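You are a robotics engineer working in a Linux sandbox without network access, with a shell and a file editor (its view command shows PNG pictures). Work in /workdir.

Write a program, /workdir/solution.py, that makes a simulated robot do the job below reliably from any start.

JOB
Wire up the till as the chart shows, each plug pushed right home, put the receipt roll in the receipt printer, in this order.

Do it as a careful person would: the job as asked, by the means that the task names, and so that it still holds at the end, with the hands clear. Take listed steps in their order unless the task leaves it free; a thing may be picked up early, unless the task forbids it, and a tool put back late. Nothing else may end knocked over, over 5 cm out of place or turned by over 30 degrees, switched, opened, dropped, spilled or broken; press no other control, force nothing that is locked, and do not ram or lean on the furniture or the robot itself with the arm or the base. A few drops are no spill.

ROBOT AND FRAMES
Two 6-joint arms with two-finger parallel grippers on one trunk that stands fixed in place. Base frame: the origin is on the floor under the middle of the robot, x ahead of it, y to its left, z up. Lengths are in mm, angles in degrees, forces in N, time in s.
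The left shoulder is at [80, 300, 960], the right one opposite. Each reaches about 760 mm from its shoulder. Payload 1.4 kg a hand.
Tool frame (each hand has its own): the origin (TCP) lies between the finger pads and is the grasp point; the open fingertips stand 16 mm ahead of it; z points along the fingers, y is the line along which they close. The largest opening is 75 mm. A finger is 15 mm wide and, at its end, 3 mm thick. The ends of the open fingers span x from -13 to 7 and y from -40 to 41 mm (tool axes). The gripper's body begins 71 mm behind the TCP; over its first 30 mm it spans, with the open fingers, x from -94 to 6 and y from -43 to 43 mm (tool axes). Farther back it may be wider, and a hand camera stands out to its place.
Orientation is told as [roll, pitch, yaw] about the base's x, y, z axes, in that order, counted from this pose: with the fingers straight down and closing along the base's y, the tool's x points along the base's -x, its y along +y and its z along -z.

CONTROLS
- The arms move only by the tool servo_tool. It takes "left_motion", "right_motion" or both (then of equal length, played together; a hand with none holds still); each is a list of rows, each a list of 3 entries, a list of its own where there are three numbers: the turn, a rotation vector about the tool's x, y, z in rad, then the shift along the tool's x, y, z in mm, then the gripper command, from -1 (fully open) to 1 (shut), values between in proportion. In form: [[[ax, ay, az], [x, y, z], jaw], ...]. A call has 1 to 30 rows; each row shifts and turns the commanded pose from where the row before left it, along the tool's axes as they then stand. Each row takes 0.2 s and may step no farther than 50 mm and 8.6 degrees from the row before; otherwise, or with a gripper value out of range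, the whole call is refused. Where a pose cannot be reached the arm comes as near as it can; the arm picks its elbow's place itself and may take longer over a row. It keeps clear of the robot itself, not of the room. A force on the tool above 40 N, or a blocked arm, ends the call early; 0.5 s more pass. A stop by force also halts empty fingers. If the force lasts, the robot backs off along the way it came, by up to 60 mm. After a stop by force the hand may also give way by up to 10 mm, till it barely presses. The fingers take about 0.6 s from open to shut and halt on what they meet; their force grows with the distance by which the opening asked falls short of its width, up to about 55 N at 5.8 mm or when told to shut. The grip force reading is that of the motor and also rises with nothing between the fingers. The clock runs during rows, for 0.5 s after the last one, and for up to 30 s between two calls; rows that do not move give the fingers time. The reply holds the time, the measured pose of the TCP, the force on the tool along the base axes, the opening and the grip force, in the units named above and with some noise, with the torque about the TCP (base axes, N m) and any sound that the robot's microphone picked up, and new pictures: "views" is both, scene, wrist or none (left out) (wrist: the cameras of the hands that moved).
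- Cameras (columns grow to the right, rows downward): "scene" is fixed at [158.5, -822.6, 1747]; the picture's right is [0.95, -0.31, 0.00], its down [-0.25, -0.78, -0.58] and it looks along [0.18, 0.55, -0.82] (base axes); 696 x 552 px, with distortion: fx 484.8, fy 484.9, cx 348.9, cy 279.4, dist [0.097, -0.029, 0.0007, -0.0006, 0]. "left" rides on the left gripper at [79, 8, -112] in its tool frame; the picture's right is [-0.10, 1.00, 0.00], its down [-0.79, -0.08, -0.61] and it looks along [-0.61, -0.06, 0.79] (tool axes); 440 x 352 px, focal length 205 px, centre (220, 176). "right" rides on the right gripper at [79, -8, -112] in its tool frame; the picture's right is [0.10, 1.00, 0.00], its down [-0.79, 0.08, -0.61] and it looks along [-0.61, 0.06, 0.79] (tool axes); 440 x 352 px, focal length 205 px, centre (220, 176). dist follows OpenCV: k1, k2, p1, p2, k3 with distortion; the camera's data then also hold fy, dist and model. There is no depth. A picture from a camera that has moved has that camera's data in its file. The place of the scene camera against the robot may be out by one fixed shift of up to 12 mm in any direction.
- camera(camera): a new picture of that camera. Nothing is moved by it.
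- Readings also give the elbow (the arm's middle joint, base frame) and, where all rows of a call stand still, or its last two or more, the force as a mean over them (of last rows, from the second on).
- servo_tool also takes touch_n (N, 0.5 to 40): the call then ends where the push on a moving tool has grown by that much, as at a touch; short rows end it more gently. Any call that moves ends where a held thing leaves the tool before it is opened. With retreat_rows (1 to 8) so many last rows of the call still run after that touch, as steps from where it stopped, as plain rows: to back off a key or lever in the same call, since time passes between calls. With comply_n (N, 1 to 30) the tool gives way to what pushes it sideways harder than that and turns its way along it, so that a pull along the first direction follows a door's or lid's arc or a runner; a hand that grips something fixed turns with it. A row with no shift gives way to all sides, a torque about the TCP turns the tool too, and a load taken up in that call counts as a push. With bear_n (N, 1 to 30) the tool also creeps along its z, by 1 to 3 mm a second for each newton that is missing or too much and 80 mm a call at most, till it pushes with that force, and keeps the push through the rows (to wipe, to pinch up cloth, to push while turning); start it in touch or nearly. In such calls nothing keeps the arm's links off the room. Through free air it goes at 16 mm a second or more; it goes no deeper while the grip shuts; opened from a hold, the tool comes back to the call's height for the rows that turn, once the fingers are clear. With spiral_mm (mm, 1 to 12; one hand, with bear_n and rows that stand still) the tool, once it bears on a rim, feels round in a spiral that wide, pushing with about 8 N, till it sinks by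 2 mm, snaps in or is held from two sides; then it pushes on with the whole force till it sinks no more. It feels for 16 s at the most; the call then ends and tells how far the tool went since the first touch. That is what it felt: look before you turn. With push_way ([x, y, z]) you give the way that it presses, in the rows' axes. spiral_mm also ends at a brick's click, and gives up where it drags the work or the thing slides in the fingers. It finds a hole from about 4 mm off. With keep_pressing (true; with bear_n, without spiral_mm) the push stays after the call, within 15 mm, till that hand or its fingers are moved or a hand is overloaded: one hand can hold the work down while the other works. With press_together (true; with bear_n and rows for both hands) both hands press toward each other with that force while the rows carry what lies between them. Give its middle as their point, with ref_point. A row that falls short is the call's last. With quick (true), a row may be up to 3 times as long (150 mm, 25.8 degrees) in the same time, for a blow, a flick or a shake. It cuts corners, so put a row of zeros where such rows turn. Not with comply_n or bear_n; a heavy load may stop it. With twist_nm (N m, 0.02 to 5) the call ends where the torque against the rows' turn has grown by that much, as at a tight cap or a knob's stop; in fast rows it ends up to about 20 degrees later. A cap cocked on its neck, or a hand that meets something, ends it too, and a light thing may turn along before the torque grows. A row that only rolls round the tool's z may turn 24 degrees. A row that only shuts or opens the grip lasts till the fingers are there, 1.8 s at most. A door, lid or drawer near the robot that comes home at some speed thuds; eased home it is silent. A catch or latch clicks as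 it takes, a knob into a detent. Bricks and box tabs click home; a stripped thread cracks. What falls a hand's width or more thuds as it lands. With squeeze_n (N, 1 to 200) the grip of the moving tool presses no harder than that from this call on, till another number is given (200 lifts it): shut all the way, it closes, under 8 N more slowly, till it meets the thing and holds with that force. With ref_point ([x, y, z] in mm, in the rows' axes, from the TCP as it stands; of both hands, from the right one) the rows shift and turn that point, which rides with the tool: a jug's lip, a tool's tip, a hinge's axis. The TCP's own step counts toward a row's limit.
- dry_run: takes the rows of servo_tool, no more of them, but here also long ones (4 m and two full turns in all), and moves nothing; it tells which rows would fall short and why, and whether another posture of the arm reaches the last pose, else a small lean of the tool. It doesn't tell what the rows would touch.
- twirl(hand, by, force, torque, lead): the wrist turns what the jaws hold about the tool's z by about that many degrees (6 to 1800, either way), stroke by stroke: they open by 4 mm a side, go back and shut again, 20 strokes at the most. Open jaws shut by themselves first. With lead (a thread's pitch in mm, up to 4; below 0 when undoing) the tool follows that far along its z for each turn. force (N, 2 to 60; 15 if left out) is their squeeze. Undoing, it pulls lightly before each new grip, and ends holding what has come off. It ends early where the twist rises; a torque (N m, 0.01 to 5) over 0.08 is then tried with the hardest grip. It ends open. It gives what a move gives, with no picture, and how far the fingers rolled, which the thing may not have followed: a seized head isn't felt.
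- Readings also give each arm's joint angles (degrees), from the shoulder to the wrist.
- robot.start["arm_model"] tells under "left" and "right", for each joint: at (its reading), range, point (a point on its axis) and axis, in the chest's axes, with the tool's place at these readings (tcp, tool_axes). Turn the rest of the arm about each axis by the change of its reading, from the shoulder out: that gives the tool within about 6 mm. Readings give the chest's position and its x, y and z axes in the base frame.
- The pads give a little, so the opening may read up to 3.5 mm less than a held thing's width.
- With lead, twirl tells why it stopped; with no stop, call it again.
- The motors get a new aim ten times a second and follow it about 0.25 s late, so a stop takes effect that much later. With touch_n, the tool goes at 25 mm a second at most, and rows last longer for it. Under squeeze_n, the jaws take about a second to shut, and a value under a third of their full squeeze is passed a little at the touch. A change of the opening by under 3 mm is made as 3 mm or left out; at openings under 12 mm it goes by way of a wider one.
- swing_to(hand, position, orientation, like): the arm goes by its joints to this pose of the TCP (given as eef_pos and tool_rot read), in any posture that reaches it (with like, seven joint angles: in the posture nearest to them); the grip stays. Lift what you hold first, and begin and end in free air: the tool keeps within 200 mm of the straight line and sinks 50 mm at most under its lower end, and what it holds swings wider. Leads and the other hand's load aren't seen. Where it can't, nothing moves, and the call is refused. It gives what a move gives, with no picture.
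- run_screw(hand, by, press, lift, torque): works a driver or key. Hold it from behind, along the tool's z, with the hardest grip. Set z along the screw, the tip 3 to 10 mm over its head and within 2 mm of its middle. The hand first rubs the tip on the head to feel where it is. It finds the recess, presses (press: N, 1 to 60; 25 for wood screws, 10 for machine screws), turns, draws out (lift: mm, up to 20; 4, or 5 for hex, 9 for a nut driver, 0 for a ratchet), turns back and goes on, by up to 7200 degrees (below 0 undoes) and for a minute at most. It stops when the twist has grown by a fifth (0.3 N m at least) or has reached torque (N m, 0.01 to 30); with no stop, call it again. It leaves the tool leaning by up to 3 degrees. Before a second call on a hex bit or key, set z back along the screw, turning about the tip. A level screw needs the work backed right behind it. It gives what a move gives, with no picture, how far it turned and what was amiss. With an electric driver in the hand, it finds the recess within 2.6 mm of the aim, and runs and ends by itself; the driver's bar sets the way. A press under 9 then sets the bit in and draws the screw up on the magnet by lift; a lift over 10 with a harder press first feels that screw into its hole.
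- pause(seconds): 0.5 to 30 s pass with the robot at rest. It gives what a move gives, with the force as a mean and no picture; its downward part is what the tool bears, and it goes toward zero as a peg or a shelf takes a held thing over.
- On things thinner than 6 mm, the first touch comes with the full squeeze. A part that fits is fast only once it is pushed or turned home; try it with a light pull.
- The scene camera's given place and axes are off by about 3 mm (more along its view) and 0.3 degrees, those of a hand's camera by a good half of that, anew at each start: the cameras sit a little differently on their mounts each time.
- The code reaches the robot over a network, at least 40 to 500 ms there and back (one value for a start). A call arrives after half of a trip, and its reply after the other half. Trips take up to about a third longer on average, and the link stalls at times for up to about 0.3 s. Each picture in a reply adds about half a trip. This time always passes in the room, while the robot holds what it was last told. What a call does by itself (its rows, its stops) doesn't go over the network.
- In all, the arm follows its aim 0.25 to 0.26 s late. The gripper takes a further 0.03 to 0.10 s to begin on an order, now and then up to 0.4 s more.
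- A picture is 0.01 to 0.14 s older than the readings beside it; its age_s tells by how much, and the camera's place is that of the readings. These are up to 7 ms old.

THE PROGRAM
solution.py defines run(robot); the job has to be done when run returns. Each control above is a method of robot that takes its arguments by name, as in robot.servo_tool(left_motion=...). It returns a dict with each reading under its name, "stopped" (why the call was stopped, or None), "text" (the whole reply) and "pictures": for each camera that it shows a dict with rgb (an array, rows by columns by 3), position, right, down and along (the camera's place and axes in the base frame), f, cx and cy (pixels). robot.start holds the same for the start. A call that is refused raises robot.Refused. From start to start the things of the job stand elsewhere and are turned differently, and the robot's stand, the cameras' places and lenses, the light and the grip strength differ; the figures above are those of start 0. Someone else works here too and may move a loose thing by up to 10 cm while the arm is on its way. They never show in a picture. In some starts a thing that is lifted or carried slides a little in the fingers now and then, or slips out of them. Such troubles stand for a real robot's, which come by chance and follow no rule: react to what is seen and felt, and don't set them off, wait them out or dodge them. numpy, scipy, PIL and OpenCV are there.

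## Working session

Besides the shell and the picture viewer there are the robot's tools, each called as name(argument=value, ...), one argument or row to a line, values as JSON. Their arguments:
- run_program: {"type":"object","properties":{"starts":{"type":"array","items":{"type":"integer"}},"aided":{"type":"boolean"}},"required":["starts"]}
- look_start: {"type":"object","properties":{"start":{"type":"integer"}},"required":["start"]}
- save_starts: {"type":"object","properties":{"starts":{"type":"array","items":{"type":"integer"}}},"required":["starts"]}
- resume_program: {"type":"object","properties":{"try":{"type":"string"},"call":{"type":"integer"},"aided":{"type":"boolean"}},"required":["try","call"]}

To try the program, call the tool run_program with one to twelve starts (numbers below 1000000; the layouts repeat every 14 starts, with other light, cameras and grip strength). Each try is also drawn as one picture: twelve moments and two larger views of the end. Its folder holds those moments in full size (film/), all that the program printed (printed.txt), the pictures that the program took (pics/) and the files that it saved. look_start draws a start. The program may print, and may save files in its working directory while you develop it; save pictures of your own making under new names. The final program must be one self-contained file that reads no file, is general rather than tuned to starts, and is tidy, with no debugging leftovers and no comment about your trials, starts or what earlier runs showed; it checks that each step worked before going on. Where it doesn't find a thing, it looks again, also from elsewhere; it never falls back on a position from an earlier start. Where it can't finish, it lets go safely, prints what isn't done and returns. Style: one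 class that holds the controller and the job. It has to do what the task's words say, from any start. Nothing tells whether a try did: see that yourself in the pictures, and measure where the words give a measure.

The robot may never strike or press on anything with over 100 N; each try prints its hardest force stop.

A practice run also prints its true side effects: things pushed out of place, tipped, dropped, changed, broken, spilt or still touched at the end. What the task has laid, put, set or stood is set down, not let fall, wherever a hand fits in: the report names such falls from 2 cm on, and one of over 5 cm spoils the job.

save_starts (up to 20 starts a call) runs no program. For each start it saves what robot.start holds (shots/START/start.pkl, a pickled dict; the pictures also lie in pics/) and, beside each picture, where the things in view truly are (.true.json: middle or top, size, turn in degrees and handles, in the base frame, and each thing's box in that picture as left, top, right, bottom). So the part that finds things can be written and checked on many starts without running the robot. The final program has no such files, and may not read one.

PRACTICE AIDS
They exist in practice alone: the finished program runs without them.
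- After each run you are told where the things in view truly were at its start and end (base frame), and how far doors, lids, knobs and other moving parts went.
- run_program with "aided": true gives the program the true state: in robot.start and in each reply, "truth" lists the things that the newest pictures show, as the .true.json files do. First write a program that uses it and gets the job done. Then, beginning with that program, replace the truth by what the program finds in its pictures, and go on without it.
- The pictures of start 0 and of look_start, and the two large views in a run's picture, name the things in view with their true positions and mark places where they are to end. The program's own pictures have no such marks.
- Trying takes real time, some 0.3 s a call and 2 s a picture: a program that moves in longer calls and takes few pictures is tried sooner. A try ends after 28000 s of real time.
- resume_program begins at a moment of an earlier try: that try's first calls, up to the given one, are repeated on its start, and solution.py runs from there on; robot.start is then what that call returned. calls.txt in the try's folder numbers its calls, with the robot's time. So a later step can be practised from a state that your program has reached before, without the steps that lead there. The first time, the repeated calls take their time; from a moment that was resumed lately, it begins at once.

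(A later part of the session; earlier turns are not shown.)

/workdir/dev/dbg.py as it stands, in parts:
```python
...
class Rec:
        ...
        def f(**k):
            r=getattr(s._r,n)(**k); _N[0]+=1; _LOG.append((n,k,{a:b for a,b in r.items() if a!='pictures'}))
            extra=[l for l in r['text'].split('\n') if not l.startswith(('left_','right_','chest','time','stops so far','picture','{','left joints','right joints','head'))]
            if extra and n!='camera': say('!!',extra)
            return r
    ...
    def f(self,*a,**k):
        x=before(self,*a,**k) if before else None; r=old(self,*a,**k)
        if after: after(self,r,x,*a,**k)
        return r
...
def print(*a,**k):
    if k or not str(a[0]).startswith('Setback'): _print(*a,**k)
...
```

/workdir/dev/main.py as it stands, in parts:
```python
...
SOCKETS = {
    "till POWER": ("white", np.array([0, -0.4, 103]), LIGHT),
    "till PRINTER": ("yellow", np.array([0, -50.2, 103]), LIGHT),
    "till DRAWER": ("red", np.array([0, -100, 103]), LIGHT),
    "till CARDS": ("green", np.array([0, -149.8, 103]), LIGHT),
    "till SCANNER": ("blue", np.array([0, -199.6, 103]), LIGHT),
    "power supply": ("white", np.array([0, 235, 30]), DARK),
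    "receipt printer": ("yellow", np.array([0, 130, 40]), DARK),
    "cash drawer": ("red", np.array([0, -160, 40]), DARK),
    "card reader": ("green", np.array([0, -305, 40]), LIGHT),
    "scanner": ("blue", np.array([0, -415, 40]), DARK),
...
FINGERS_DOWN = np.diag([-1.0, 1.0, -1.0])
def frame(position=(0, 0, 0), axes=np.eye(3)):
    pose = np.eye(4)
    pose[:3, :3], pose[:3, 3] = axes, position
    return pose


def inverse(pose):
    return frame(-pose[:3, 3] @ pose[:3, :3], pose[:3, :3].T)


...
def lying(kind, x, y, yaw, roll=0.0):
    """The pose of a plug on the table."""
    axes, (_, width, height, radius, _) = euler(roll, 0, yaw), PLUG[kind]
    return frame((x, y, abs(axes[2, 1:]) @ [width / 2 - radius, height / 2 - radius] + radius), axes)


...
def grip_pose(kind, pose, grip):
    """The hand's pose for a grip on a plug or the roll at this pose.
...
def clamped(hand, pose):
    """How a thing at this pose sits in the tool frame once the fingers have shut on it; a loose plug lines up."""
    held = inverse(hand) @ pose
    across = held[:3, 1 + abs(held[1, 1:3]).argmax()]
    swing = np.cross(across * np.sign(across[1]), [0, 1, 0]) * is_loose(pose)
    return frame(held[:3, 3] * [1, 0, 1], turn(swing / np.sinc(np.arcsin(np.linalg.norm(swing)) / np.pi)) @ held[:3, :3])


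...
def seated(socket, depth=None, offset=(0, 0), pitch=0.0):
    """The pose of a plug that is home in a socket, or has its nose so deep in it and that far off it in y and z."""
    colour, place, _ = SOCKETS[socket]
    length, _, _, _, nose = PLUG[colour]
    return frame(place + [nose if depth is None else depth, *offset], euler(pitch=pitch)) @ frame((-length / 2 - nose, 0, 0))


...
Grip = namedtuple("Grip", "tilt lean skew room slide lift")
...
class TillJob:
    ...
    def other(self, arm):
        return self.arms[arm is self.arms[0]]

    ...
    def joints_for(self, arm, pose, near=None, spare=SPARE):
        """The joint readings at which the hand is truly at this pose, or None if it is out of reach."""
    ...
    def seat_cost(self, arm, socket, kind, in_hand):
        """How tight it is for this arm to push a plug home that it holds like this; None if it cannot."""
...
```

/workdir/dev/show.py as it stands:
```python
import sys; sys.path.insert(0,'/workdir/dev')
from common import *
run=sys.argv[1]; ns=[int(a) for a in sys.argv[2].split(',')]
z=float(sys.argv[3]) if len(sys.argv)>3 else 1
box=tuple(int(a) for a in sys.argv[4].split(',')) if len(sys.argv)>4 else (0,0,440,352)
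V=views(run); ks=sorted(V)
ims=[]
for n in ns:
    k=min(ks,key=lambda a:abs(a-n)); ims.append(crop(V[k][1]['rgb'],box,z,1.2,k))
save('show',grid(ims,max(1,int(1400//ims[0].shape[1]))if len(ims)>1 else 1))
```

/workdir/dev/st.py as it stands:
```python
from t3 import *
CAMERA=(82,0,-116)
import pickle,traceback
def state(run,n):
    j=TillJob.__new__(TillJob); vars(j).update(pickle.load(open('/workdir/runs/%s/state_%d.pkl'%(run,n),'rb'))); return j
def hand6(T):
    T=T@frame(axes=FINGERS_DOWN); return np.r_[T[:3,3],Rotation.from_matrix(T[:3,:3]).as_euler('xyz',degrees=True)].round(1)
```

View /workdir/pics/show.png

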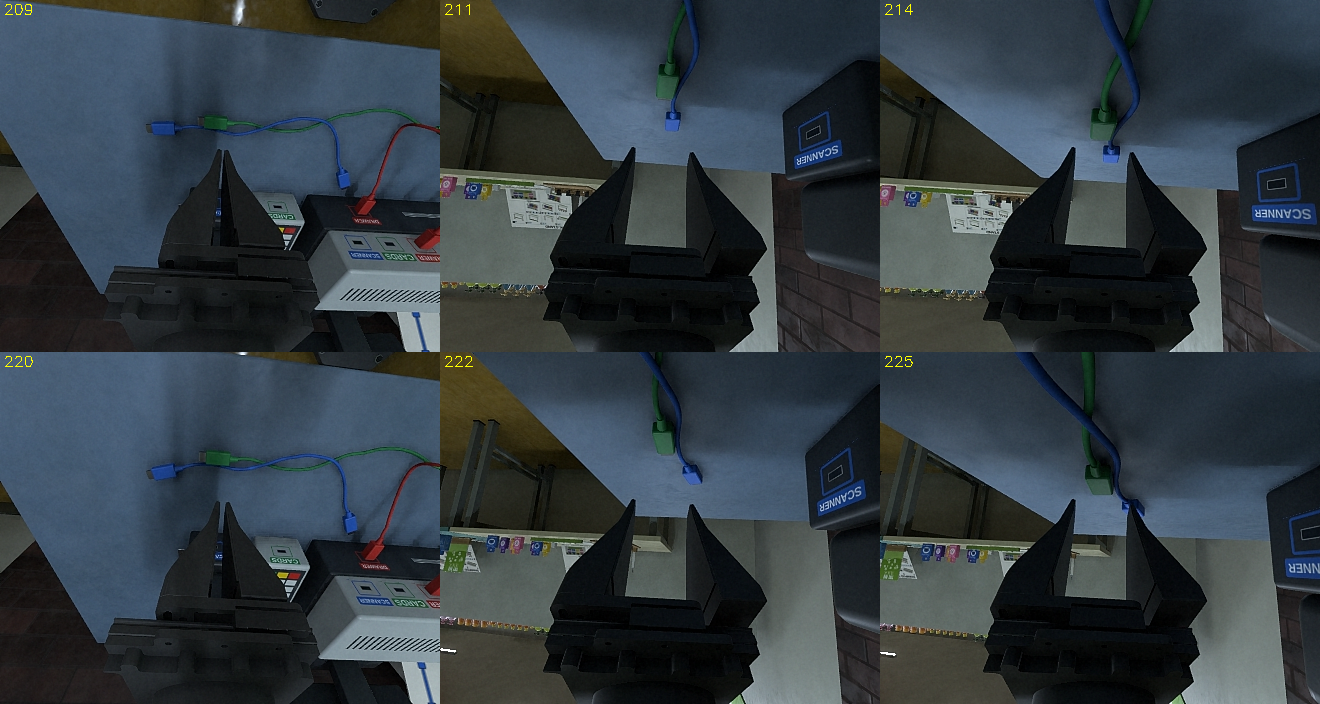

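```bash
cd /workdir && awk '$1>=341 && $1<=510' runs/039_start216/dbg.txt | grep -v "press\|look\|aligned" | cut -c1-120 | sed 's/ roll.*//' | head -44; cd dev; OMP_NUM_THREADS=1 python show.py 039_start216 404,406,424,446,478,508
```

```text
 341   table b(-35 -188 4 / 44)1.0 b(-111 -498 6 / -56)1.0
 341 WORK scanner : r blue (-111 -498 6 / -56) (t48.5 l0 k0 r22 s-3 u0)
 343 SETBACK scanner : a blue plug lies tipped [25.8, 38.6]
 343 SHIFT (-113 -497 6 / -56) -35.00
 343 WORK scanner : r blue (-113 -497 9 / -56)R-90 (t0 l0 k0 r12 s0 u0)
 351   picked w 10.10 prior [3.6 -0.0 -7.6 90.0 -47.1 0.0]
 357   table b(-33 -185 4 / 46)1.0 b(-105 -498 6 / -58)1.0
 357 WORK scanner : r blue (-105 -498 6 / -58) (t43 l0 k0 r22 s-7 u0)
 359 SETBACK scanner : a blue plug lies tipped [25.8, 39.2]
 359 SHIFT (-108 -502 6 / -58) 145.00
 359 WORK scanner : r blue (-108 -502 8 / -58)R74 (t0 l-10 k0 r12 s0 u0)
 370   picked w 10.10 prior [2.3 -0.0 -10.0 90.0 -46.4 0.0]
 376   table b(-117 -508 6 / -79)1.0 b(-44 -177 6 / 53)R-801.0
 376 WORK scanner : r blue (-117 -508 6 / -79) (t43 l0 k12 r22 s-7 u0)
 384   picked w 16.00 prior [10.3 -0.0 -9.5 0.0 -3.7 0.0]
 384 LAY (-135 -666 6 / -70) [421, 0, -40, 0]
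 402 !! ['heard: snap']
 404 HOME scanner
 406   table b(-145 -656 6 / -68)0.9
 406 WORK till SCANNER : r blue (-145 -656 6 / -68) (t43 l0 k0 r22 s-3 u0)
 408 SETBACK till SCANNER : a blue plug lies tipped [25.8, 38.6]
 408 SHIFT (-147 -692 6 / -99) 145.00
 408 WORK till SCANNER : r blue (-147 -662 9 / -69)R88 (t0 l10 k-20 r22 s0 u0)
 418   picked w 10.10 prior [6.5 -0.0 -10.2 90.0 -46.3 0.0]
 424   table b(-130 -690 6 / -92)1.0
 424 WORK till SCANNER : r blue (-130 -690 6 / -92) (t48.5 l0 k0 r22 s-3 u0)
 426 SETBACK till SCANNER : a blue plug lies tipped [25.8, 39.2]
 426 SHIFT (-137 -694 6 / -93) 145.00
 426 WORK till SCANNER : r blue (-137 -694 10 / -93)R89 (t0 l18 k0 r22 s0 u0)
 442 SETBACK till SCANNER : a finger landed on a blue plug [25.8, 33.3]
 446   table b(-134 -690 6 / -91)1.0
 446 WORK till SCANNER : r blue (-134 -690 6 / -91) (t43 l0 k0 r12 s-3 u0)
 448 SETBACK till SCANNER : a blue plug lies tipped [25.8, 29.4]
 448 WORK till SCANNER : r blue (-16 -415 40 / 0) (t48.5 l0 k0 r22 s-3 u0)
 458   picked w 16.20 prior [7.3 -0.0 -7.6 0.5 1.3 0.2]
 461 !! ['heard: pop']
 462 LAY (-135 -666 6 / -70) [421, 0, -40, 0]
 476 !! ['heard: snap']
 478 HOME scanner
 480   table b(-136 -663 6 / -68)0.9
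 480 WORK till SCANNER : r blue (-136 -663 6 / -68) (t43 l0 k-12 r22 s-3 u0)
 482 SETBACK till SCANNER : a blue plug lies tipped [25.8, 39.2]
 482 SHIFT (-137 -698 6 / -103) 35.00
 482 WORK till SCANNER : r blue (-137 -668 9 / -73)R66 (t0 l34 k0 r12 s0 u0)
```

View /workdir/pics/show.png

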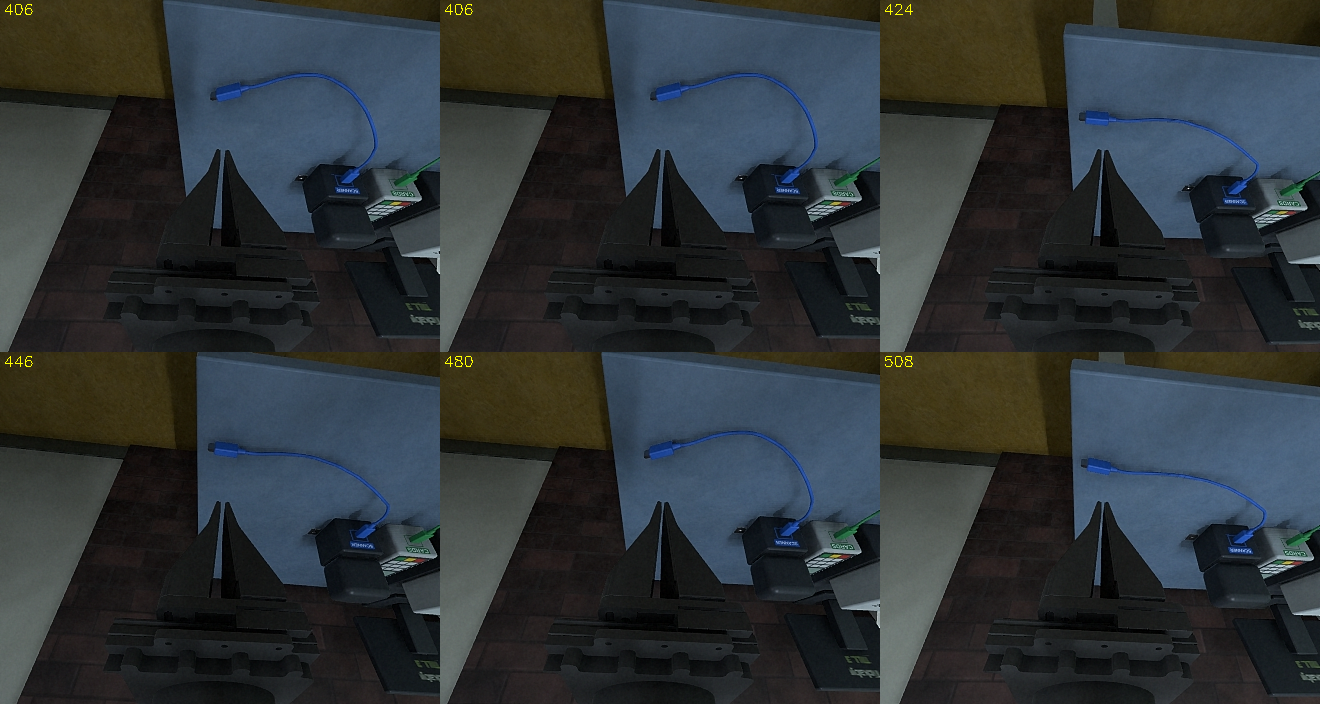

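```bash
cd /workdir/dev && cat fake.py | head -30; ls ../runs/039_start216 | head -8; cat > side.py <<'E'
from st import *
import glob
for run in ('039_start216','039_start210','039_start221','039_start222','039_start215','039_start223','039_start213'):
    n=sorted(int(f.split('_')[-1][:-4]) for f in glob.glob('/workdir/runs/%s/state_*.pkl'%run))[0]
    j=state(run,n); print(run,j.till[:2,3].round())
    order=['receipt printer','till PRINTER','power supply','till POWER','cash drawer','till DRAWER','card reader','till CARDS','scanner','till SCANNER']
    j.roll=None
    for so in order[1::2]:
        j.plugs=[SimpleNamespace(kind=SOCKETS[s][0],socket=s,pose=seated(s)) for s in order[:order.index(so)]]
        k=SOCKETS[so][0]; out=[]
        for arm,r,t in product(j.arms,(90,-90),(35,43,50,58)):
            j.other(arm).rest=j.joints_for(j.other(arm),inverse(j.till)@frame((280,-arm.side*580,940),FINGERS_DOWN))
            p=lying(k,-150,0,0,r); g=Grip(t,0,0,22,-7,0); c=j.seat_cost(arm,so,k,clamped(grip_pose(k,p,g),p))
            if c is not None: out.append('%s%d/%d:%.0f'%(arm.name[0],r,t,c))
        print('  ',so,*out)
E
OMP_NUM_THREADS=1 python side.py 2>&1 | tail -44
```

```text
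"planning check without the simulator: true plug poses, nominal arms"
from t3 import *; import sys
def job(i):
    s=load(i); j=TillJob(SimpleNamespace(start=s)); j.rough=j.till=true_station(i)
    j.plugs=[SimpleNamespace(kind=c,pose=p,socket=None,share=1,fresh=True) for c,p in tplugs(i)]
    j.roll=SimpleNamespace(kind='roll',pose=frame((-45.8,325.3,29)))
    def follow(arm,poses,pace=30):
        for p in poses: arm.joints=j.joints_for(arm,p,arm.joints,1)
    j.follow=follow; j.drive=lambda *a,**k:True; j.review=lambda p:False; j.search=lambda f,*a:f()
    for a in j.arms: a.ready=True; a.opening=a.width=3; j.park(a)
    return j
def g4(g): return ('(t%g l%g k%g r%g s%g u%g)'%tuple(g)).replace('t43 ','').replace('l0 ','').replace('l-0 ','').replace('k0 ','').replace('r22 ','').replace('s-3 ','').replace('u0','').replace('()','')
def p3(T): return '%.0f,%.0f'%(*T[:2,3],)
if __name__=='__main__':
  for i in map(int,sys.argv[1:]):
    j=job(i); t=time.time(); out=[]
    def pick(arm,plug,grip,**k):
        j.turn_to(arm); h=grip_pose(plug.kind,plug.pose,grip); j.travel(arm,j.hover(h),130); j.follow(arm,[h]); arm.width=15; j.note_grip(arm,plug); out.append(arm.name[0]+g4(grip))
    def plug_in(arm,so):
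        p=arm.held; p.cant=0; j.travel(arm,j.stand_off(arm,so,j.in_hand(arm)),max(SOCKETS[so][1][2]+25,95),j.slack_pull(arm)); p.socket=so; p.pose=seated(so); arm.held=None
        e=j.loose_ends(p.kind); out.append(('>'+p3(e[0].pose) if e else '|') if so.startswith('till') or e else 'NOLAY')
    def lay_down(arm,places,roll): arm.held.pose=places[0]; arm.held=None; out.append('SHIFT'); j.follow(arm,[shifted(j.hand(arm),[0,0,50])])
    lw=j.laying_way
    def laying_way(arm,so,pl):
        r=lw(arm,so,pl)
        if r: P=r[2]@j.in_hand(arm); out.append('[z%.0f y%.0f]'%(P[2,3],heading(P)))
        return r
    j.laying_way=laying_way
    j.pick,j.plug_in,j.lay_down=pick,plug_in,lay_down; j.draw_back=lambda arm:j.follow(arm,[shifted(j.hand(arm),[-35,0,0])])
    j.choose_order()
calls.txt
dbg.txt
film
film.png
log.pkl
pics
printed.txt
solution.py
039_start216 [487. -57.]
   till PRINTER
   till POWER
   till DRAWER
   till CARDS
   till SCANNER
039_start210 [ 544. -109.]
   till PRINTER l90/43:3 l90/50:0 l90/58:0 r90/50:0
   till POWER l90/50:3 l90/58:0 r90/58:0
   till DRAWER
   till CARDS
   till SCANNER
039_start221 [489.  52.]
   till PRINTER
   till POWER
   till DRAWER
   till CARDS
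   till SCANNER
039_start222 [501.  52.]
   till PRINTER
   till POWER
   till DRAWER
   till CARDS
   till SCANNER
039_start215 [487. -98.]
   till PRINTER
   till POWER
   till DRAWER
   till CARDS
   till SCANNER
039_start223 [495. -46.]
   till PRINTER
   till POWER
   till DRAWER
   till CARDS
   till SCANNER
039_start213 [493.   7.]
   till PRINTER
   till POWER
   till DRAWER
   till CARDS
   till SCANNER
```

```bash
cd /workdir && ls && cp -r src src_v7 && wc -l src/*.py && cat src/f_job.py
```

```text
__pycache__
build.sh
dev
pics
runs
shots
solution.py
src
src_v1
src_v2
src_v3
src_v4
src_v5
src_v6
start0
   292 src/a_model.py
    90 src/b_scene.py
   147 src/c_marks.py
   220 src/d_plugs.py
   417 src/e_core.py
   814 src/f_job.py
  1980 total
    # ------------------------------------------------------------ finding the things

    def find_till(self):
        """Place the till roughly from whole pictures, then exactly from its sockets."""
        pictures = self.robot.start["pictures"]
        for _ in range(3):
            views = [make_view(pictures[name]) for name in ("left", "right", "scene")]
            for view, arm in zip(views, self.arms):
                self.mask_gripper(view, arm)
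            for place in rough_places(views)[:2]:
                self.rough = self.till = place
                for arm in self.arms:
                    self.lock_on(arm)
                if self.fixes:
                    return
            pictures = {name: self.robot.camera(camera=name)["pictures"][name] for name in pictures}
        raise Setback("the till was not found")

    def lock_on(self, arm):
        """Look at the sockets from several sides, to learn how this arm truly stands to them."""
        middle = np.clip(0.6 * self.hand(arm)[1, 3] - 20, -200, 60)
        arm.opening, seen = 3, 0
        for x, aside, z, yaw, tilt in ((-130, 0, 175, 0, 30), (-100, -40, 115, -25, 40), (-100, 40, 115, 25, 40),
                                       (-190, 0, 175, 0, 40), (-170, -100, 175, 15, 45), (-230, -60, 150, -10, 50)):
            pose = frame((x, middle + aside, z), hand_axes(yaw, tilt))
            if seen < 3 and (seen or z > 140) and self.reaches(arm, [pose]):
                try:
                    self.travel(arm, pose, z)
                    seen += self.look(arm).marks > 1
                except Setback:
                    continue
        arm.ready, arm.rest = seen > 1, arm.joints
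        if self.fixes:
            self.park(arm)

    def arms_for(self, *points):
        """The arms that can work, each with the cost of using it at these points, the best first."""
        costs = [(sum(abs(carry(self.till, point)[1] - arm.points[0][1]) for point in points) / 60 + 2 * arm.parked, arm)
                 for arm in self.arms if arm.ready]
        return sorted(costs, key=lambda item: item[0])

    def look_at(self, point, yaw=0.0):
        """Look down on a point of the table and note what lies there."""
        for (tilt, ahead), (_, arm) in product(((0, 15), (20, 70), (40, 170)), self.arms_for(point)):
            for way in (yaw, self.bearing(arm, point)):
                place = np.r_[point[:2], 165] - euler(yaw=way)[:, 0] * ahead
                pose = frame(np.minimum(place, [-110, 400, 165]), hand_axes(way, tilt))
                if pose[0, 3] > place[0] - 35 and self.clearances(arm, [pose], 3)[0] > 20 and self.reaches(arm, [pose]):
                    self.turn_to(arm)
                    arm.opening = 3
                    self.travel(arm, pose)
                    return self.note_table(self.look(arm))

    def note_table(self, view):
        """Bring the list of loose plugs, the roll's place and the map of litter up to date."""
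        roll = spot_roll(view)
        if roll and (self.roll is None or roll.share > 0.6):
            self.roll = SimpleNamespace(kind="roll", pose=roll.pose)
        plugged = [plug for plug in self.plugs if plug.socket]
        covered = [carry(plug.pose, parts_of(plug.kind)[0] * [1.5, 1, 1]) for plug in plugged]
        if self.roll:
            covered.append(carry(self.roll.pose, parts_of("roll")[0] * 1.15))
        shown, paints, found = read_table(view, covered)
        loose = [loose_plug(colour, fit.pose, fit.share, fresh=True) for colour, fit in found]
        for plug in self.plugs:
            around = carry(plug.pose, lattice([-20, 0, 20], [-12, 12], [0])[:, :, 0])
            if not (plug.socket or sample(shown.astype(np.float32), grid_cells(around)).min() > 0.5):
                plug.share *= 0.9
                loose.append(plug)
        self.plugs = plugged
        for plug in sorted(loose, key=lambda plug: -plug.share):
            alike = [other for other in self.plugs if other.kind == plug.kind]
            if len(alike) < 2 and all(other.socket or distance(other.pose, plug.pose) > 25 for other in alike):
                self.plugs.append(plug)
        for colour, paint in paints.items():
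            others = np.max([other for other in paints.values() if other is not paint], 0)
            bare = shown & ((cv2.dilate(others, np.ones((5, 5))) < 0.5) | (paint > 0.5))  # no other lead can hide it there
            self.litter[colour][bare] = paint[bare] > 0.5

    def search(self, found, near=None):
        """Look over the table from one place after another until found() holds."""
        places = [(-130, 280, 0), (-130, -20, 0), (-130, -280, 0), (-130, -500, 0), (-90, 400, -20),
                  (-190, 130, 20), (-70, 130, -20), (-190, -380, -20), (-70, -150, 20), (-60, -570, 25)]
        for x, y, yaw in places if near is None else sorted(places, key=lambda place: abs(place[1] - near[1])):
            if found():
                break
            self.look_at(np.array([x, y, 0.0]), yaw)
        return found()

    def review(self, plug):
        """Look at a plug again that may have moved; True if that was needed."""
        if plug.fresh:
            return False
        plug.fresh = True
        self.look_at(plug.pose[:3, 3])
        return True

    def loose_ends(self, colour):
        return [plug for plug in self.plugs if plug.kind == colour and not plug.socket]

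    def under_loop(self, point):
        """How much a point is under a lead that hangs between two sockets, from 0 to 1."""
        ends = Counter(plug.kind for plug in self.plugs if plug.socket)
        apart = min([box_distance(point, *loop_of(colour)) for colour in ends if ends[colour] == 2], default=np.inf)
        return np.clip(1 - apart / 55, 0, 1)

    # ------------------------------------------------------------ choosing how to take a plug

    def litter_at(self, plug, pose, xs, ys):
        """How much of these points round a plug's pose is covered by other leads."""
        cells = grid_cells(carry(lying(plug.kind, *pose[:2, 3], heading(pose)), lattice(xs, ys, [0])[:, :, 0]))
        return np.max([sample(paint, cells) for colour, paint in self.litter.items() if colour != plug.kind], 0).mean()

    def strain(self, pose):
        """The cost of working at a pose where the nearer arm is folded tight or stretched far."""
        reach = min(np.linalg.norm(carry(self.till, pose[:3, 3])[:2] - arm.points[0][:2]) for arm in self.arms)
        return max(0, 270 - reach, 0.7 * (reach - 570))

    def grips(self, plug, pose, arm, options):
        """Those of the options (cost, grip) that this arm can use on a plug at this pose, the best first."""
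        (width, height), boxes, rated = girth(plug.kind, pose), self.obstacles(arm), []
        others = np.array([other.pose[:3, 3] for other in self.plugs if other is not plug] + [BAY])
        for cost, grip in options:
            hand, xs = grip_pose(plug.kind, pose, grip), grip.slide + np.r_[-6:13:3]
            beside = np.linspace(width / 2 + 2, (width + grip.room) / 2 + 5, 6)
            litter = self.litter_at(plug, pose, xs, np.r_[-beside, beside]) * is_loose(pose)
            if litter > 0.035 and not grip.lift and self.boldness < 3:
                continue  # the fingers would pinch another lead
            cost += litter * (30 if grip.lift else 100) + self.litter_at(plug, pose, xs, [-4, 0, 4]) * 60
            cost += 12 * (np.linalg.norm(others - (hand @ arm.mount)[:3, 3], axis=1).min() < 45)
            highest = grip.lift + (width + grip.room / 2) * abs(hand[:3, 1] @ pose[:3, 1 + (not on_side(pose))])
            cost += 3 * max(0, highest + 5 - height)
            cost += 40 * self.under_loop(pose[:3, 3]) + 10 * self.under_loop((hand @ arm.mount)[:3, 3])
            rated.append((cost + 4 * self.boldness * self.dice.random(), grip, hand))
        for cost, grip, hand in sorted(rated, key=lambda item: item[0]):
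            way = [hand, shifted(hand, [0, 0, 30]), self.hover(hand)]
            if self.clearances(arm, way, width + grip.room, boxes=boxes).min() > 4 and self.reaches(arm, way):
                if self.joints_for(arm, hand)[2] > PICKING_ELBOW:
                    yield cost, grip

    @staticmethod
    def hover(hand):
        """The pose from which the hand comes down to a grip: above and behind it, and off the devices' faces."""
        return shifted(hand, hand[:3, 0] * [27, 27, 0] + [-np.clip(hand[0, 3] + 60, 0, 25), 0, 70])

    def stand_off(self, arm, socket, in_hand):
        """The hand's pose before a socket, if possible with the held plug seen against a plain face; or None."""
        for depth, above in ((-40, -19 if socket.startswith("till") else 5), (-25, 12), (-15, 35)):
            pose = seated(socket, depth, (0, above)) @ inverse(in_hand)
            if self.reaches(arm, [pose]):
                return pose

    def seat_cost(self, arm, socket, kind, in_hand):
        """How tight it is for this arm to push a plug home that it holds like this; None if it cannot."""
        way = [pose @ inverse(in_hand) for pose in (seated(socket), seated(socket, -16), seated(socket, -10, (0, 25)))]
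        joints = self.joints_for(arm, way[0])
        if (joints is None or joints[2] < PUSHING_ELBOW or not self.reaches(arm, way, joints)
                or self.stand_off(arm, socket, in_hand) is None):
            return None
        pushing = joints + self.give(arm, joints, 24 * AHEAD, tip_of(kind, in_hand))
        clearance = self.clearances(arm, way, breadth(kind, in_hand)).min()
        if clearance > 4 and ((arm.limits[0] < pushing) & (pushing < arm.limits[1])).all():
            return max(0, 9.5 - clearance) + max(0, 75 - joints[2]) / 6

    def holds(self, arm, socket, pose):
        """The grips on a plug at this pose with which this arm can push it home in a socket, as (cost, grip)."""
        kind, found = SOCKETS[socket][0], []
        for group in HOLDS:
            for tilt, lean, slide in [] if found and not self.boldness else group:
                grip = Grip(tilt, lean + roll_of(pose), 0, 22, slide, 0)
                cost = self.seat_cost(arm, socket, kind, clamped(grip_pose(kind, pose, grip), pose))
                if cost is not None:
                    found.append((cost + abs(tilt - 43) / 2 + abs(slide + 3) / 2, grip))
        return found

    def in_reach(self, socket):
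        """Whether a plug can go straight from the table to this socket."""
        return any(self.holds(arm, socket, lying(SOCKETS[socket][0], -150, 0, 0)) for arm in self.arms if arm.ready)

    def plan_grip(self, plug, pose, socket):
        """The best (cost, arm, grip) to take a plug at this pose straight to a socket, or None."""
        if on_side(pose):
            return None
        roll, plans = roll_of(pose), []
        leans = roll + np.array([0, 9, -9] + [-np.copysign(16, roll)] * int(abs(roll) > 20))
        to_serve = [SOCKETS[name][1] for name in self.open_sockets() if SOCKETS[name][0] == plug.kind]
        for arm_cost, arm in self.arms_for(pose[:3, 3], *to_serve):
            if plans and arm_cost > plans[0][0]:
                break
            options = self.holds(arm, socket, pose)
            if is_loose(pose):  # it lines itself up, so the hand may be turned a little
                options = [(cost + abs(lean - 0.65 * roll) / 2 + abs(skew) / 4 + abs(22 - abs(lean) / 2 - room) / 5
                            + 6 * bool(lean), grip._replace(lean=lean, skew=skew, room=room))
                           for (cost, grip), lean, skew, room in product(options, leans, (0, 12, -12), (22, 12))]
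            plans += [(arm_cost + cost, arm, grip) for cost, grip in islice(self.grips(plug, pose, arm, options), 1)]
        return min(plans, key=lambda plan: plan[0], default=None)

    def anchor(self, plug):
        """Where a plug's lead is fast, if its other end is in a socket."""
        return next((carry(other.pose, (-27, 0, 0)) for other in self.plugs
                     if other.kind == plug.kind and other.socket and other is not plug), None)

    def free_places(self, plug, near):
        """Poses on the open table, near this one, to which a plug's lead lets it go, the best first.

        A lead that is fast at its other end twists the less, the straighter it runs."""
        rated, anchor = [], self.anchor(plug)
        xs = np.unique(np.clip(near[0, 3] + np.array([-100, -50, -25, 0, 25, 50, 100]), -195, -70))
        for x, aside, turning in product(xs, np.r_[-210:211:30], np.r_[-120:121:30]):
            place = lying(plug.kind, x, near[1, 3] + aside, heading(near) + turning)
            cost = distance(place, near) / 10 + abs(turning) / 8
            if anchor is not None:
                way = carry(place, (-27, 0, 0)) - anchor
                if np.linalg.norm(way) > LEAD_LENGTH - 25:
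                    continue
                cost += (LEAD_LENGTH - way @ place[:3, 0]) / (5 if on_side(plug.pose) else 15)
            cost += 150 * self.litter_at(plug, place, np.r_[-24:31:6], np.r_[-24:25:4]) + self.strain(place)
            cost += 40 * self.under_loop(place[:3, 3]) + max(0, TABLE_FRONT + 25 - carry(place, (-110, 0, 0))[0]) / 2
            rated.append((cost, place))
        return [place for _, place in sorted(rated, key=lambda item: item[0])]

    def landing(self, arm, kind, in_hand, place, roll):
        """The hand's pose that sets a plug down at a place with this roll, or None if the arm cannot do that."""
        hand, width = place @ frame(axes=euler(roll)) @ inverse(in_hand), PLUG[kind][1]
        corners = np.vstack([carry(in_hand, parts_of(kind)[0]), *finger_corners(width)])
        hand = shifted(hand, [0, 0, -carry(hand, corners)[:, 2].min()])
        way = [hand, shifted(hand, [0, 0, 25] - 30 * hand[:3, 2])]
        if (self.under_loop(carry(hand, (-10, 0, -90))) < 0.8 and self.clearances(arm, way, width + 4).min() > 2
                and self.reaches(arm, way)):
            return hand

    def plan_shift(self, plug, socket):
        """How to move a plug to a place from where it can be taken for a socket: (arm, grip, place, roll), or None.

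        A plug that lies on its side is set down tipped so far that it falls flat."""
        roll, rolls, tilts, height = roll_of(plug.pose), [0], (35, 20, 0), girth(plug.kind, plug.pose)[1]
        if on_side(plug.pose):
            roll, rolls, tilts = roll - np.copysign(90, roll), np.copysign([35, 145], roll), (0,)
        options = [(abs(grip.tilt - 20) / 10 + abs(grip.lean * np.cos(np.radians(grip.skew)) - 0.7 * roll) / 3
                    + abs((grip.skew + 90) % 180 - 90) / 5 + (22 - grip.room) / 5 + grip.lift / 2, grip)
                   for grip in map(Grip._make, product(tilts, (0, 10, -10, 18, -18, 26, -26, 34, -34),
< truncated lines 266-542 >
...9, 14, 20, 26):
            depth, *aside = self.nose(arm) - SOCKETS[socket][1]
            if depth > -4 and np.hypot(*aside) < 25:
                self.press(arm, self.seating(arm, socket, depth - 6, aside if force == 2 else (0, 0.5)), -force * AHEAD)
        self.pops = pops
        if depth > -15 and np.hypot(*aside) < 25:
            self.follow(arm, [self.seating(arm, socket, -25, (0, 3))], 8)

    def inspect(self, plug, view):
        """How far a plug stands out of its socket in this view; infinite if it is not seen there."""
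        home = seated(plug.socket)
        fit = best_fit(fit_outline(view, shifted(home, -out * AHEAD), plug.kind, spread(2.5, 0.7, 0.5, 1, 1.5, 1.5), (4, 2.5, 1.5))
                       for out in (0, 4, 8))
        return home[0, 3] - fit.pose[0, 3] if fit.share > 0.4 else np.inf

    def stands_out(self, plug):
        """How far a plug stands out of its socket; if it seems to, it is looked at from other sides too."""
        outs, place = [], plug.pose[:3, 3]
        for (_, arm), (yaw, tilt) in product(self.arms_for(place), INSPECTIONS):
            pose = frame(place + euler(yaw=yaw) @ [-60, 0, 0] + [0, 0, 85], hand_axes(yaw, tilt))
            if self.clearances(arm, [pose], 50)[0] > 12 and self.reaches(arm, [pose]):
                self.turn_to(arm)
                arm.opening = 50
                self.travel(arm, pose, 160)
                outs.append(self.inspect(plug, self.look(arm)))
                if outs[-1] < HOME_WITHIN or len(outs) == 3:
                    break
        return min(outs, default=0)

    def take_seated(self, plug, bound_for):
        """Grip a plug that sits in a socket, so as to push it home in that or another; gives the arm that has it."""
        known, socket, plug.socket = self.plugs, plug.socket, None
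        try:
            plan = self.plan_grip(plug, plug.pose, bound_for)
            if not plan:
                raise Setback(f"the plug in the {socket} socket cannot be gripped")
            self.pick(plan[1], plug, plan[2])
        except Setback:
            self.plugs, plug.socket, plug.pose = known, socket, seated(socket)
            raise
        return plan[1]

    def check_plugs(self):
        """Look whether the plugs are home; one that is hidden counts as home unless a plug was heard to come out."""
        pops = self.pops
        for plug in sorted((plug for plug in self.plugs if plug.home), key=lambda plug: -plug.pose[1, 3]):
            out = self.stands_out(plug)
            plug.home = out < HOME_WITHIN or (out == np.inf and not pops)
        self.pops -= pops

    def reseat(self, plug):
        """Grip a plug anew that is not right home, and push it in; forget it if it can be neither seen nor gripped."""
        socket, out = plug.socket, self.stands_out(plug)
        self.setbacks[socket] += 0.5
        plug.pose = shifted(seated(socket), -AHEAD * (out if out < np.inf else 3))
        try:
            arm = self.take_seated(plug, socket)
        except Setback:
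            self.plugs = [other for other in self.plugs if other is not plug or out < np.inf]
            raise
        if not self.push_home(arm, socket):
            self.draw_back(arm)
            self.plug_in(arm, socket)

    def lay_anew(self, plug):
        """Pull out a lead whose free end cannot be had, lay it out afresh and plug it in again."""
        socket, arm = plug.socket, self.take_seated(plug, plug.socket)
        self.draw_back(arm)
        self.plug_in(arm, self.lay_out(arm, socket))

    def move_over(self, plug, socket):
        """Take a plug by its corners, which only a socket lets the fingers do, and move it to another socket."""
        origin, arm = plug.socket, self.take_seated(plug, socket)
        plug.known = True  # the socket has placed it in the fingers more exactly than a picture would
        self.draw_back(arm)
        try:
            self.plug_in(arm, socket)
        except Setback:
            self.plug_in(arm, origin)
            raise

    # ------------------------------------------------------------ the wiring, step by step

    def choose_order(self):
        """Change the order of the leads where the arms stand awkwardly to the devices."""
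        holds = [self.holds(arm, "receipt printer", lying("yellow", -150, 0, 0)) for arm in self.arms if arm.ready]
        if all(grip.tilt < 30 for _, grip in sum(holds, [])):
            self.order[:2] = "white", "yellow"  # a hand that comes straight down passes inside the white loop
        if not self.in_reach("scanner"):
            self.order[3:] = "blue", "green"  # that leaves a socket free for a stopover

    def open_sockets(self):
        """The sockets with no plug home in them, in the order to serve them: lead by lead, and the lower one first."""
        sockets = set(SOCKETS) - {plug.socket for plug in self.plugs if plug.home}
        return sorted(sockets, key=lambda name: (self.order.index(SOCKETS[name][0]), SOCKETS[name][1][2]))

    def stopover(self, socket):
        """The nearest free socket of the same shape, where a plug can be taken afresh for one that is out of reach."""
        colour, place, _ = SOCKETS[socket]
        alike = [name for name in self.open_sockets() if HOLE[SOCKETS[name][0]] == HOLE[colour] and self.in_reach(name)]
        return min(alike, key=lambda name: np.linalg.norm(SOCKETS[name][1] - place), default=None)

    def advance(self, socket, target):
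        """Bring a loose plug for a socket to the target socket, or nearer to that; False if none can be had."""
        plans = [(self.plan_grip(plug, plug.pose, target), plug) for plug in self.loose_ends(SOCKETS[socket][0])]
        plans.sort(key=lambda item: item[0][0] if item[0] else 50 + 40 * self.under_loop(item[1].pose[:3, 3]))
        plan, plug = plans[0]
        if self.review(plug):
            return True
        plugs = [plug for _, plug in plans]
        cornered = [] if plan else [plug for plug in plugs if plug.pose[0, 3] > -50 and self.anchor(plug) is None]
        if not (plan and (is_plain(plan[2]) or self.boldness)) and (self.shift(plugs, target) or any(map(self.rake, cornered))):
            self.setbacks[socket] += 0.5
            return True
        if plan:
            _, arm, grip = plan
            self.pick(arm, plug, grip)
            self.plug_in(arm, self.lay_out(arm, target) if self.anchor(plug) is None else target)
        return bool(plan)

    def work_on(self, socket):
        """Take the next step toward having a plug in this socket."""
        colour, place, _ = SOCKETS[socket]
        fast, target = [plug for plug in self.plugs if plug.kind == colour and plug.socket], socket
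        for plug in fast:
            if plug.socket == socket or not (plug.home or len(fast) == 2):
                return self.reseat(plug)
        if not self.in_reach(socket):
            target = self.stopover(socket) if fast else fellow(socket)
            if len(fast) == 2 or not target:
                return self.move_over(min(fast, key=lambda plug: distance(plug.pose, seated(socket))), socket)
        stuck = fast and self.setbacks[socket] > 5 * (1 + self.setbacks[colour])
        if stuck or not (self.search(lambda: self.loose_ends(colour), place) and self.advance(socket, target)):
            self.plugs = [plug for plug in self.plugs if plug.socket or plug.kind != colour]
            if not fast:
                raise Setback(f"no {colour} plug is within reach")
            self.setbacks.update([colour, socket])
            self.lay_anew(fast[0])

    def attempt(self, name, step, *arguments):
        """Try a step, and tell whether it went through; after each setback, its choices are varied more boldly."""
        self.boldness = min(int(self.setbacks[name]), 3)
        try:
            step(*arguments)
        except (Setback, np.linalg.LinAlgError) as setback:
            self.setbacks[name] += 1
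            self.recover(setback)
            return False
        return True

    def recover(self, setback):
        """After a setback, leave the hands empty and off the table."""
        print(f"Setback: {setback}.")
        for arm in self.arms:
            for step in [self.unload] * 4 + [self.let_go]:
                with suppress(Setback):
                    step(arm)
                    break

    def unload(self, arm):
        """Set down what is still in a hand."""
        thing = arm.held
        if thing and arm.width < 2.5:
            thing.pose, arm.held = shifted(thing.pose, (self.hand(arm) - thing.pose)[:3, 3] * [1, 1, 0]), None
            self.roll = None if thing is self.roll else self.roll
        if not arm.held:
            if self.hand(arm)[2, 3] < 60:
                self.let_go(arm)
            return
        thing.width = arm.width
        if thing is self.roll:
            self.set_roll_down(arm, thing.pose)
        else:
            self.draw_back(arm)
            anchored = self.anchor(thing) is not None and is_loose(thing.pose)
            places = self.free_places(thing, thing.pose if anchored else self.hand(arm) @ self.in_hand(arm))
            self.lay_down(arm, places, 90 * (abs(self.in_hand(arm)[1, 1]) < 0.7))

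    def wire_up(self):
        """Serve the sockets one by one; the plugs are checked at the end, and when one may have come out."""
        checked = False
        while True:
            sockets = [socket for socket in self.open_sockets() if self.setbacks[socket] < PATIENCE]
            if (self.pops or not (sockets or checked)) and self.setbacks["check"] < PATIENCE:
                checked = self.attempt("check", self.check_plugs)
            elif sockets:
                checked = False
                self.setbacks[sockets[0]] += 0.1
                self.attempt(sockets[0], self.work_on, sockets[0])
            else:
                return

    # ------------------------------------------------------------ the roll

    def roll_landing(self, arm, in_hand, place):
        """The hand's pose that lays the roll at a place, or None if the arm cannot do that."""
        for skew, tilt in product((0, 180), (22, 35, 10, 45, 0)):
            axes = hand_axes(heading(place) + skew, tilt)
            hand = frame(place[:3, 3] - axes @ in_hand[:3, 3], axes)
            if self.reaches(arm, [hand, shifted(hand, [0, 0, 80])]):
                return hand

    def plan_roll_grip(self):
        """The arm and the grip with which to take the roll by its end faces."""
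        pose = self.roll.pose
        for (_, arm), skew, tilt in product(self.arms_for(pose[:3, 3], BAY), (0, 180), (22, 35, 10, 0)):
            grip = Grip(tilt, 0, skew, FULL_OPENING - ROLL_WIDTH, 0, 5)
            hand = grip_pose("roll", pose, grip)
            if (self.clearances(arm, [hand], FULL_OPENING, boxes=self.obstacles(arm)[:-1])[0] > 3
                    and self.reaches(arm, [hand, self.hover(hand)])
                    and self.roll_landing(arm, clamped(hand, pose), frame(BAY)) is not None):
                return arm, grip
        self.roll = None
        raise Setback("the roll lies out of reach")

    def take_roll(self):
        """Grip the roll, after a look that tells whether it is still there; gives the arm that has it."""
        roll, (arm, grip) = self.roll, self.plan_roll_grip()
        self.turn_to(arm)
        arm.opening = FULL_OPENING
        self.travel(arm, self.hover(grip_pose("roll", roll.pose, grip)), 140)
        for height in (35, 0):
            view, self.roll = self.look(arm), None
            fit = fit_outline(view, roll.pose, "roll", spread(5, 5, 2, 0.5, 0.5, 6), (9, 5, 3, 2))
            if fit.share < 0.4 or distance(fit.pose, roll.pose) > 15:
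                self.note_table(view)
                raise Setback("the roll is not where it was")
            self.roll, roll.pose = roll, fit.pose
            self.follow(arm, [shifted(grip_pose("roll", roll.pose, grip), [0, 0, height + 10])], 12)
            self.settle(arm, shifted(grip_pose("roll", roll.pose, grip), [0, 0, height]), DOWN, 3, 2)
        self.set_jaws(arm, 0, squeeze_n=25)
        if abs(arm.width - ROLL_WIDTH) > 5:
            self.roll = None
            raise Setback("the fingers missed the roll")
        self.note_grip(arm, roll)
        return arm

    def set_roll_down(self, arm, place):
        """Carry the held roll over a place, lower it until it lies there, and let go."""
        def landing(height):
            hand = self.roll_landing(arm, self.in_hand(arm), place)
            if hand is None:
                raise Setback("the roll's place is out of reach")
            return shifted(hand, [0, 0, height])

        self.travel(arm, landing(55), 125)
        self.look(arm)
        self.settle(arm, landing(45), DOWN, 3, 3)
        self.look(arm)
        self.follow(arm, [landing(10)], 10)
        self.follow(arm, [landing(-4)], 4)
        self.let_go(arm, 10)

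    def check_bay(self):
        """Look whether the roll lies in the printer."""
        for (_, arm), tilt in product(self.arms_for(BAY), (22, 35, 45)):
            pose = frame(BAY + [-15, 0, 75], hand_axes(0, tilt))
            if self.reaches(arm, [pose]):
                self.turn_to(arm)
                arm.opening = FULL_OPENING
                self.travel(arm, pose, 135)
                view = self.look(arm)
                fit = best_fit(fit_outline(view, frame(BAY + [x, 0, 0]), "roll", spread(5, 8, 2, 0.5, 0.5, 8), (9, 5, 3, 2))
                               for x in (0, -10, 10))
                if fit.share > 0.45 and (abs(fit.pose[:3, 3] - BAY) < [20, 30, 12]).all():
                    self.roll_loaded = True
                    return
        self.roll = None
        raise Setback("the roll is not in the printer")

    def load_roll(self):
        if self.search(lambda: self.roll, BAY):
            self.set_roll_down(self.take_roll(), frame(BAY))
        self.check_bay()

    # ------------------------------------------------------------ the whole job

    def run(self):
        self.attempt("till", self.find_till)
        if any(arm.ready for arm in self.arms):
            self.choose_order()
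            self.attempt("search", self.search, lambda: len(self.plugs) == len(SOCKETS))
            self.wire_up()
            while not (self.open_sockets() or self.roll_loaded) and self.setbacks["roll"] < PATIENCE:
                self.attempt("roll", self.load_roll)
            if self.pops:
                self.wire_up()
            for arm in self.arms * 2:
                self.attempt("park", self.park, arm)
        wired = [plug.socket for plug in self.plugs if plug.home and SOCKETS[plug.socket][0] == plug.kind]
        undone = [f"the {socket} socket lacks its plug" for socket in SOCKETS if socket not in wired]
        undone += [] if self.roll_loaded else ["the roll is not in the printer"]
        print("Not done: " + "; ".join(undone) + "." if undone else "The till is wired up and the roll is in the printer.")


def run(robot):
    TillJob(robot).run()
```

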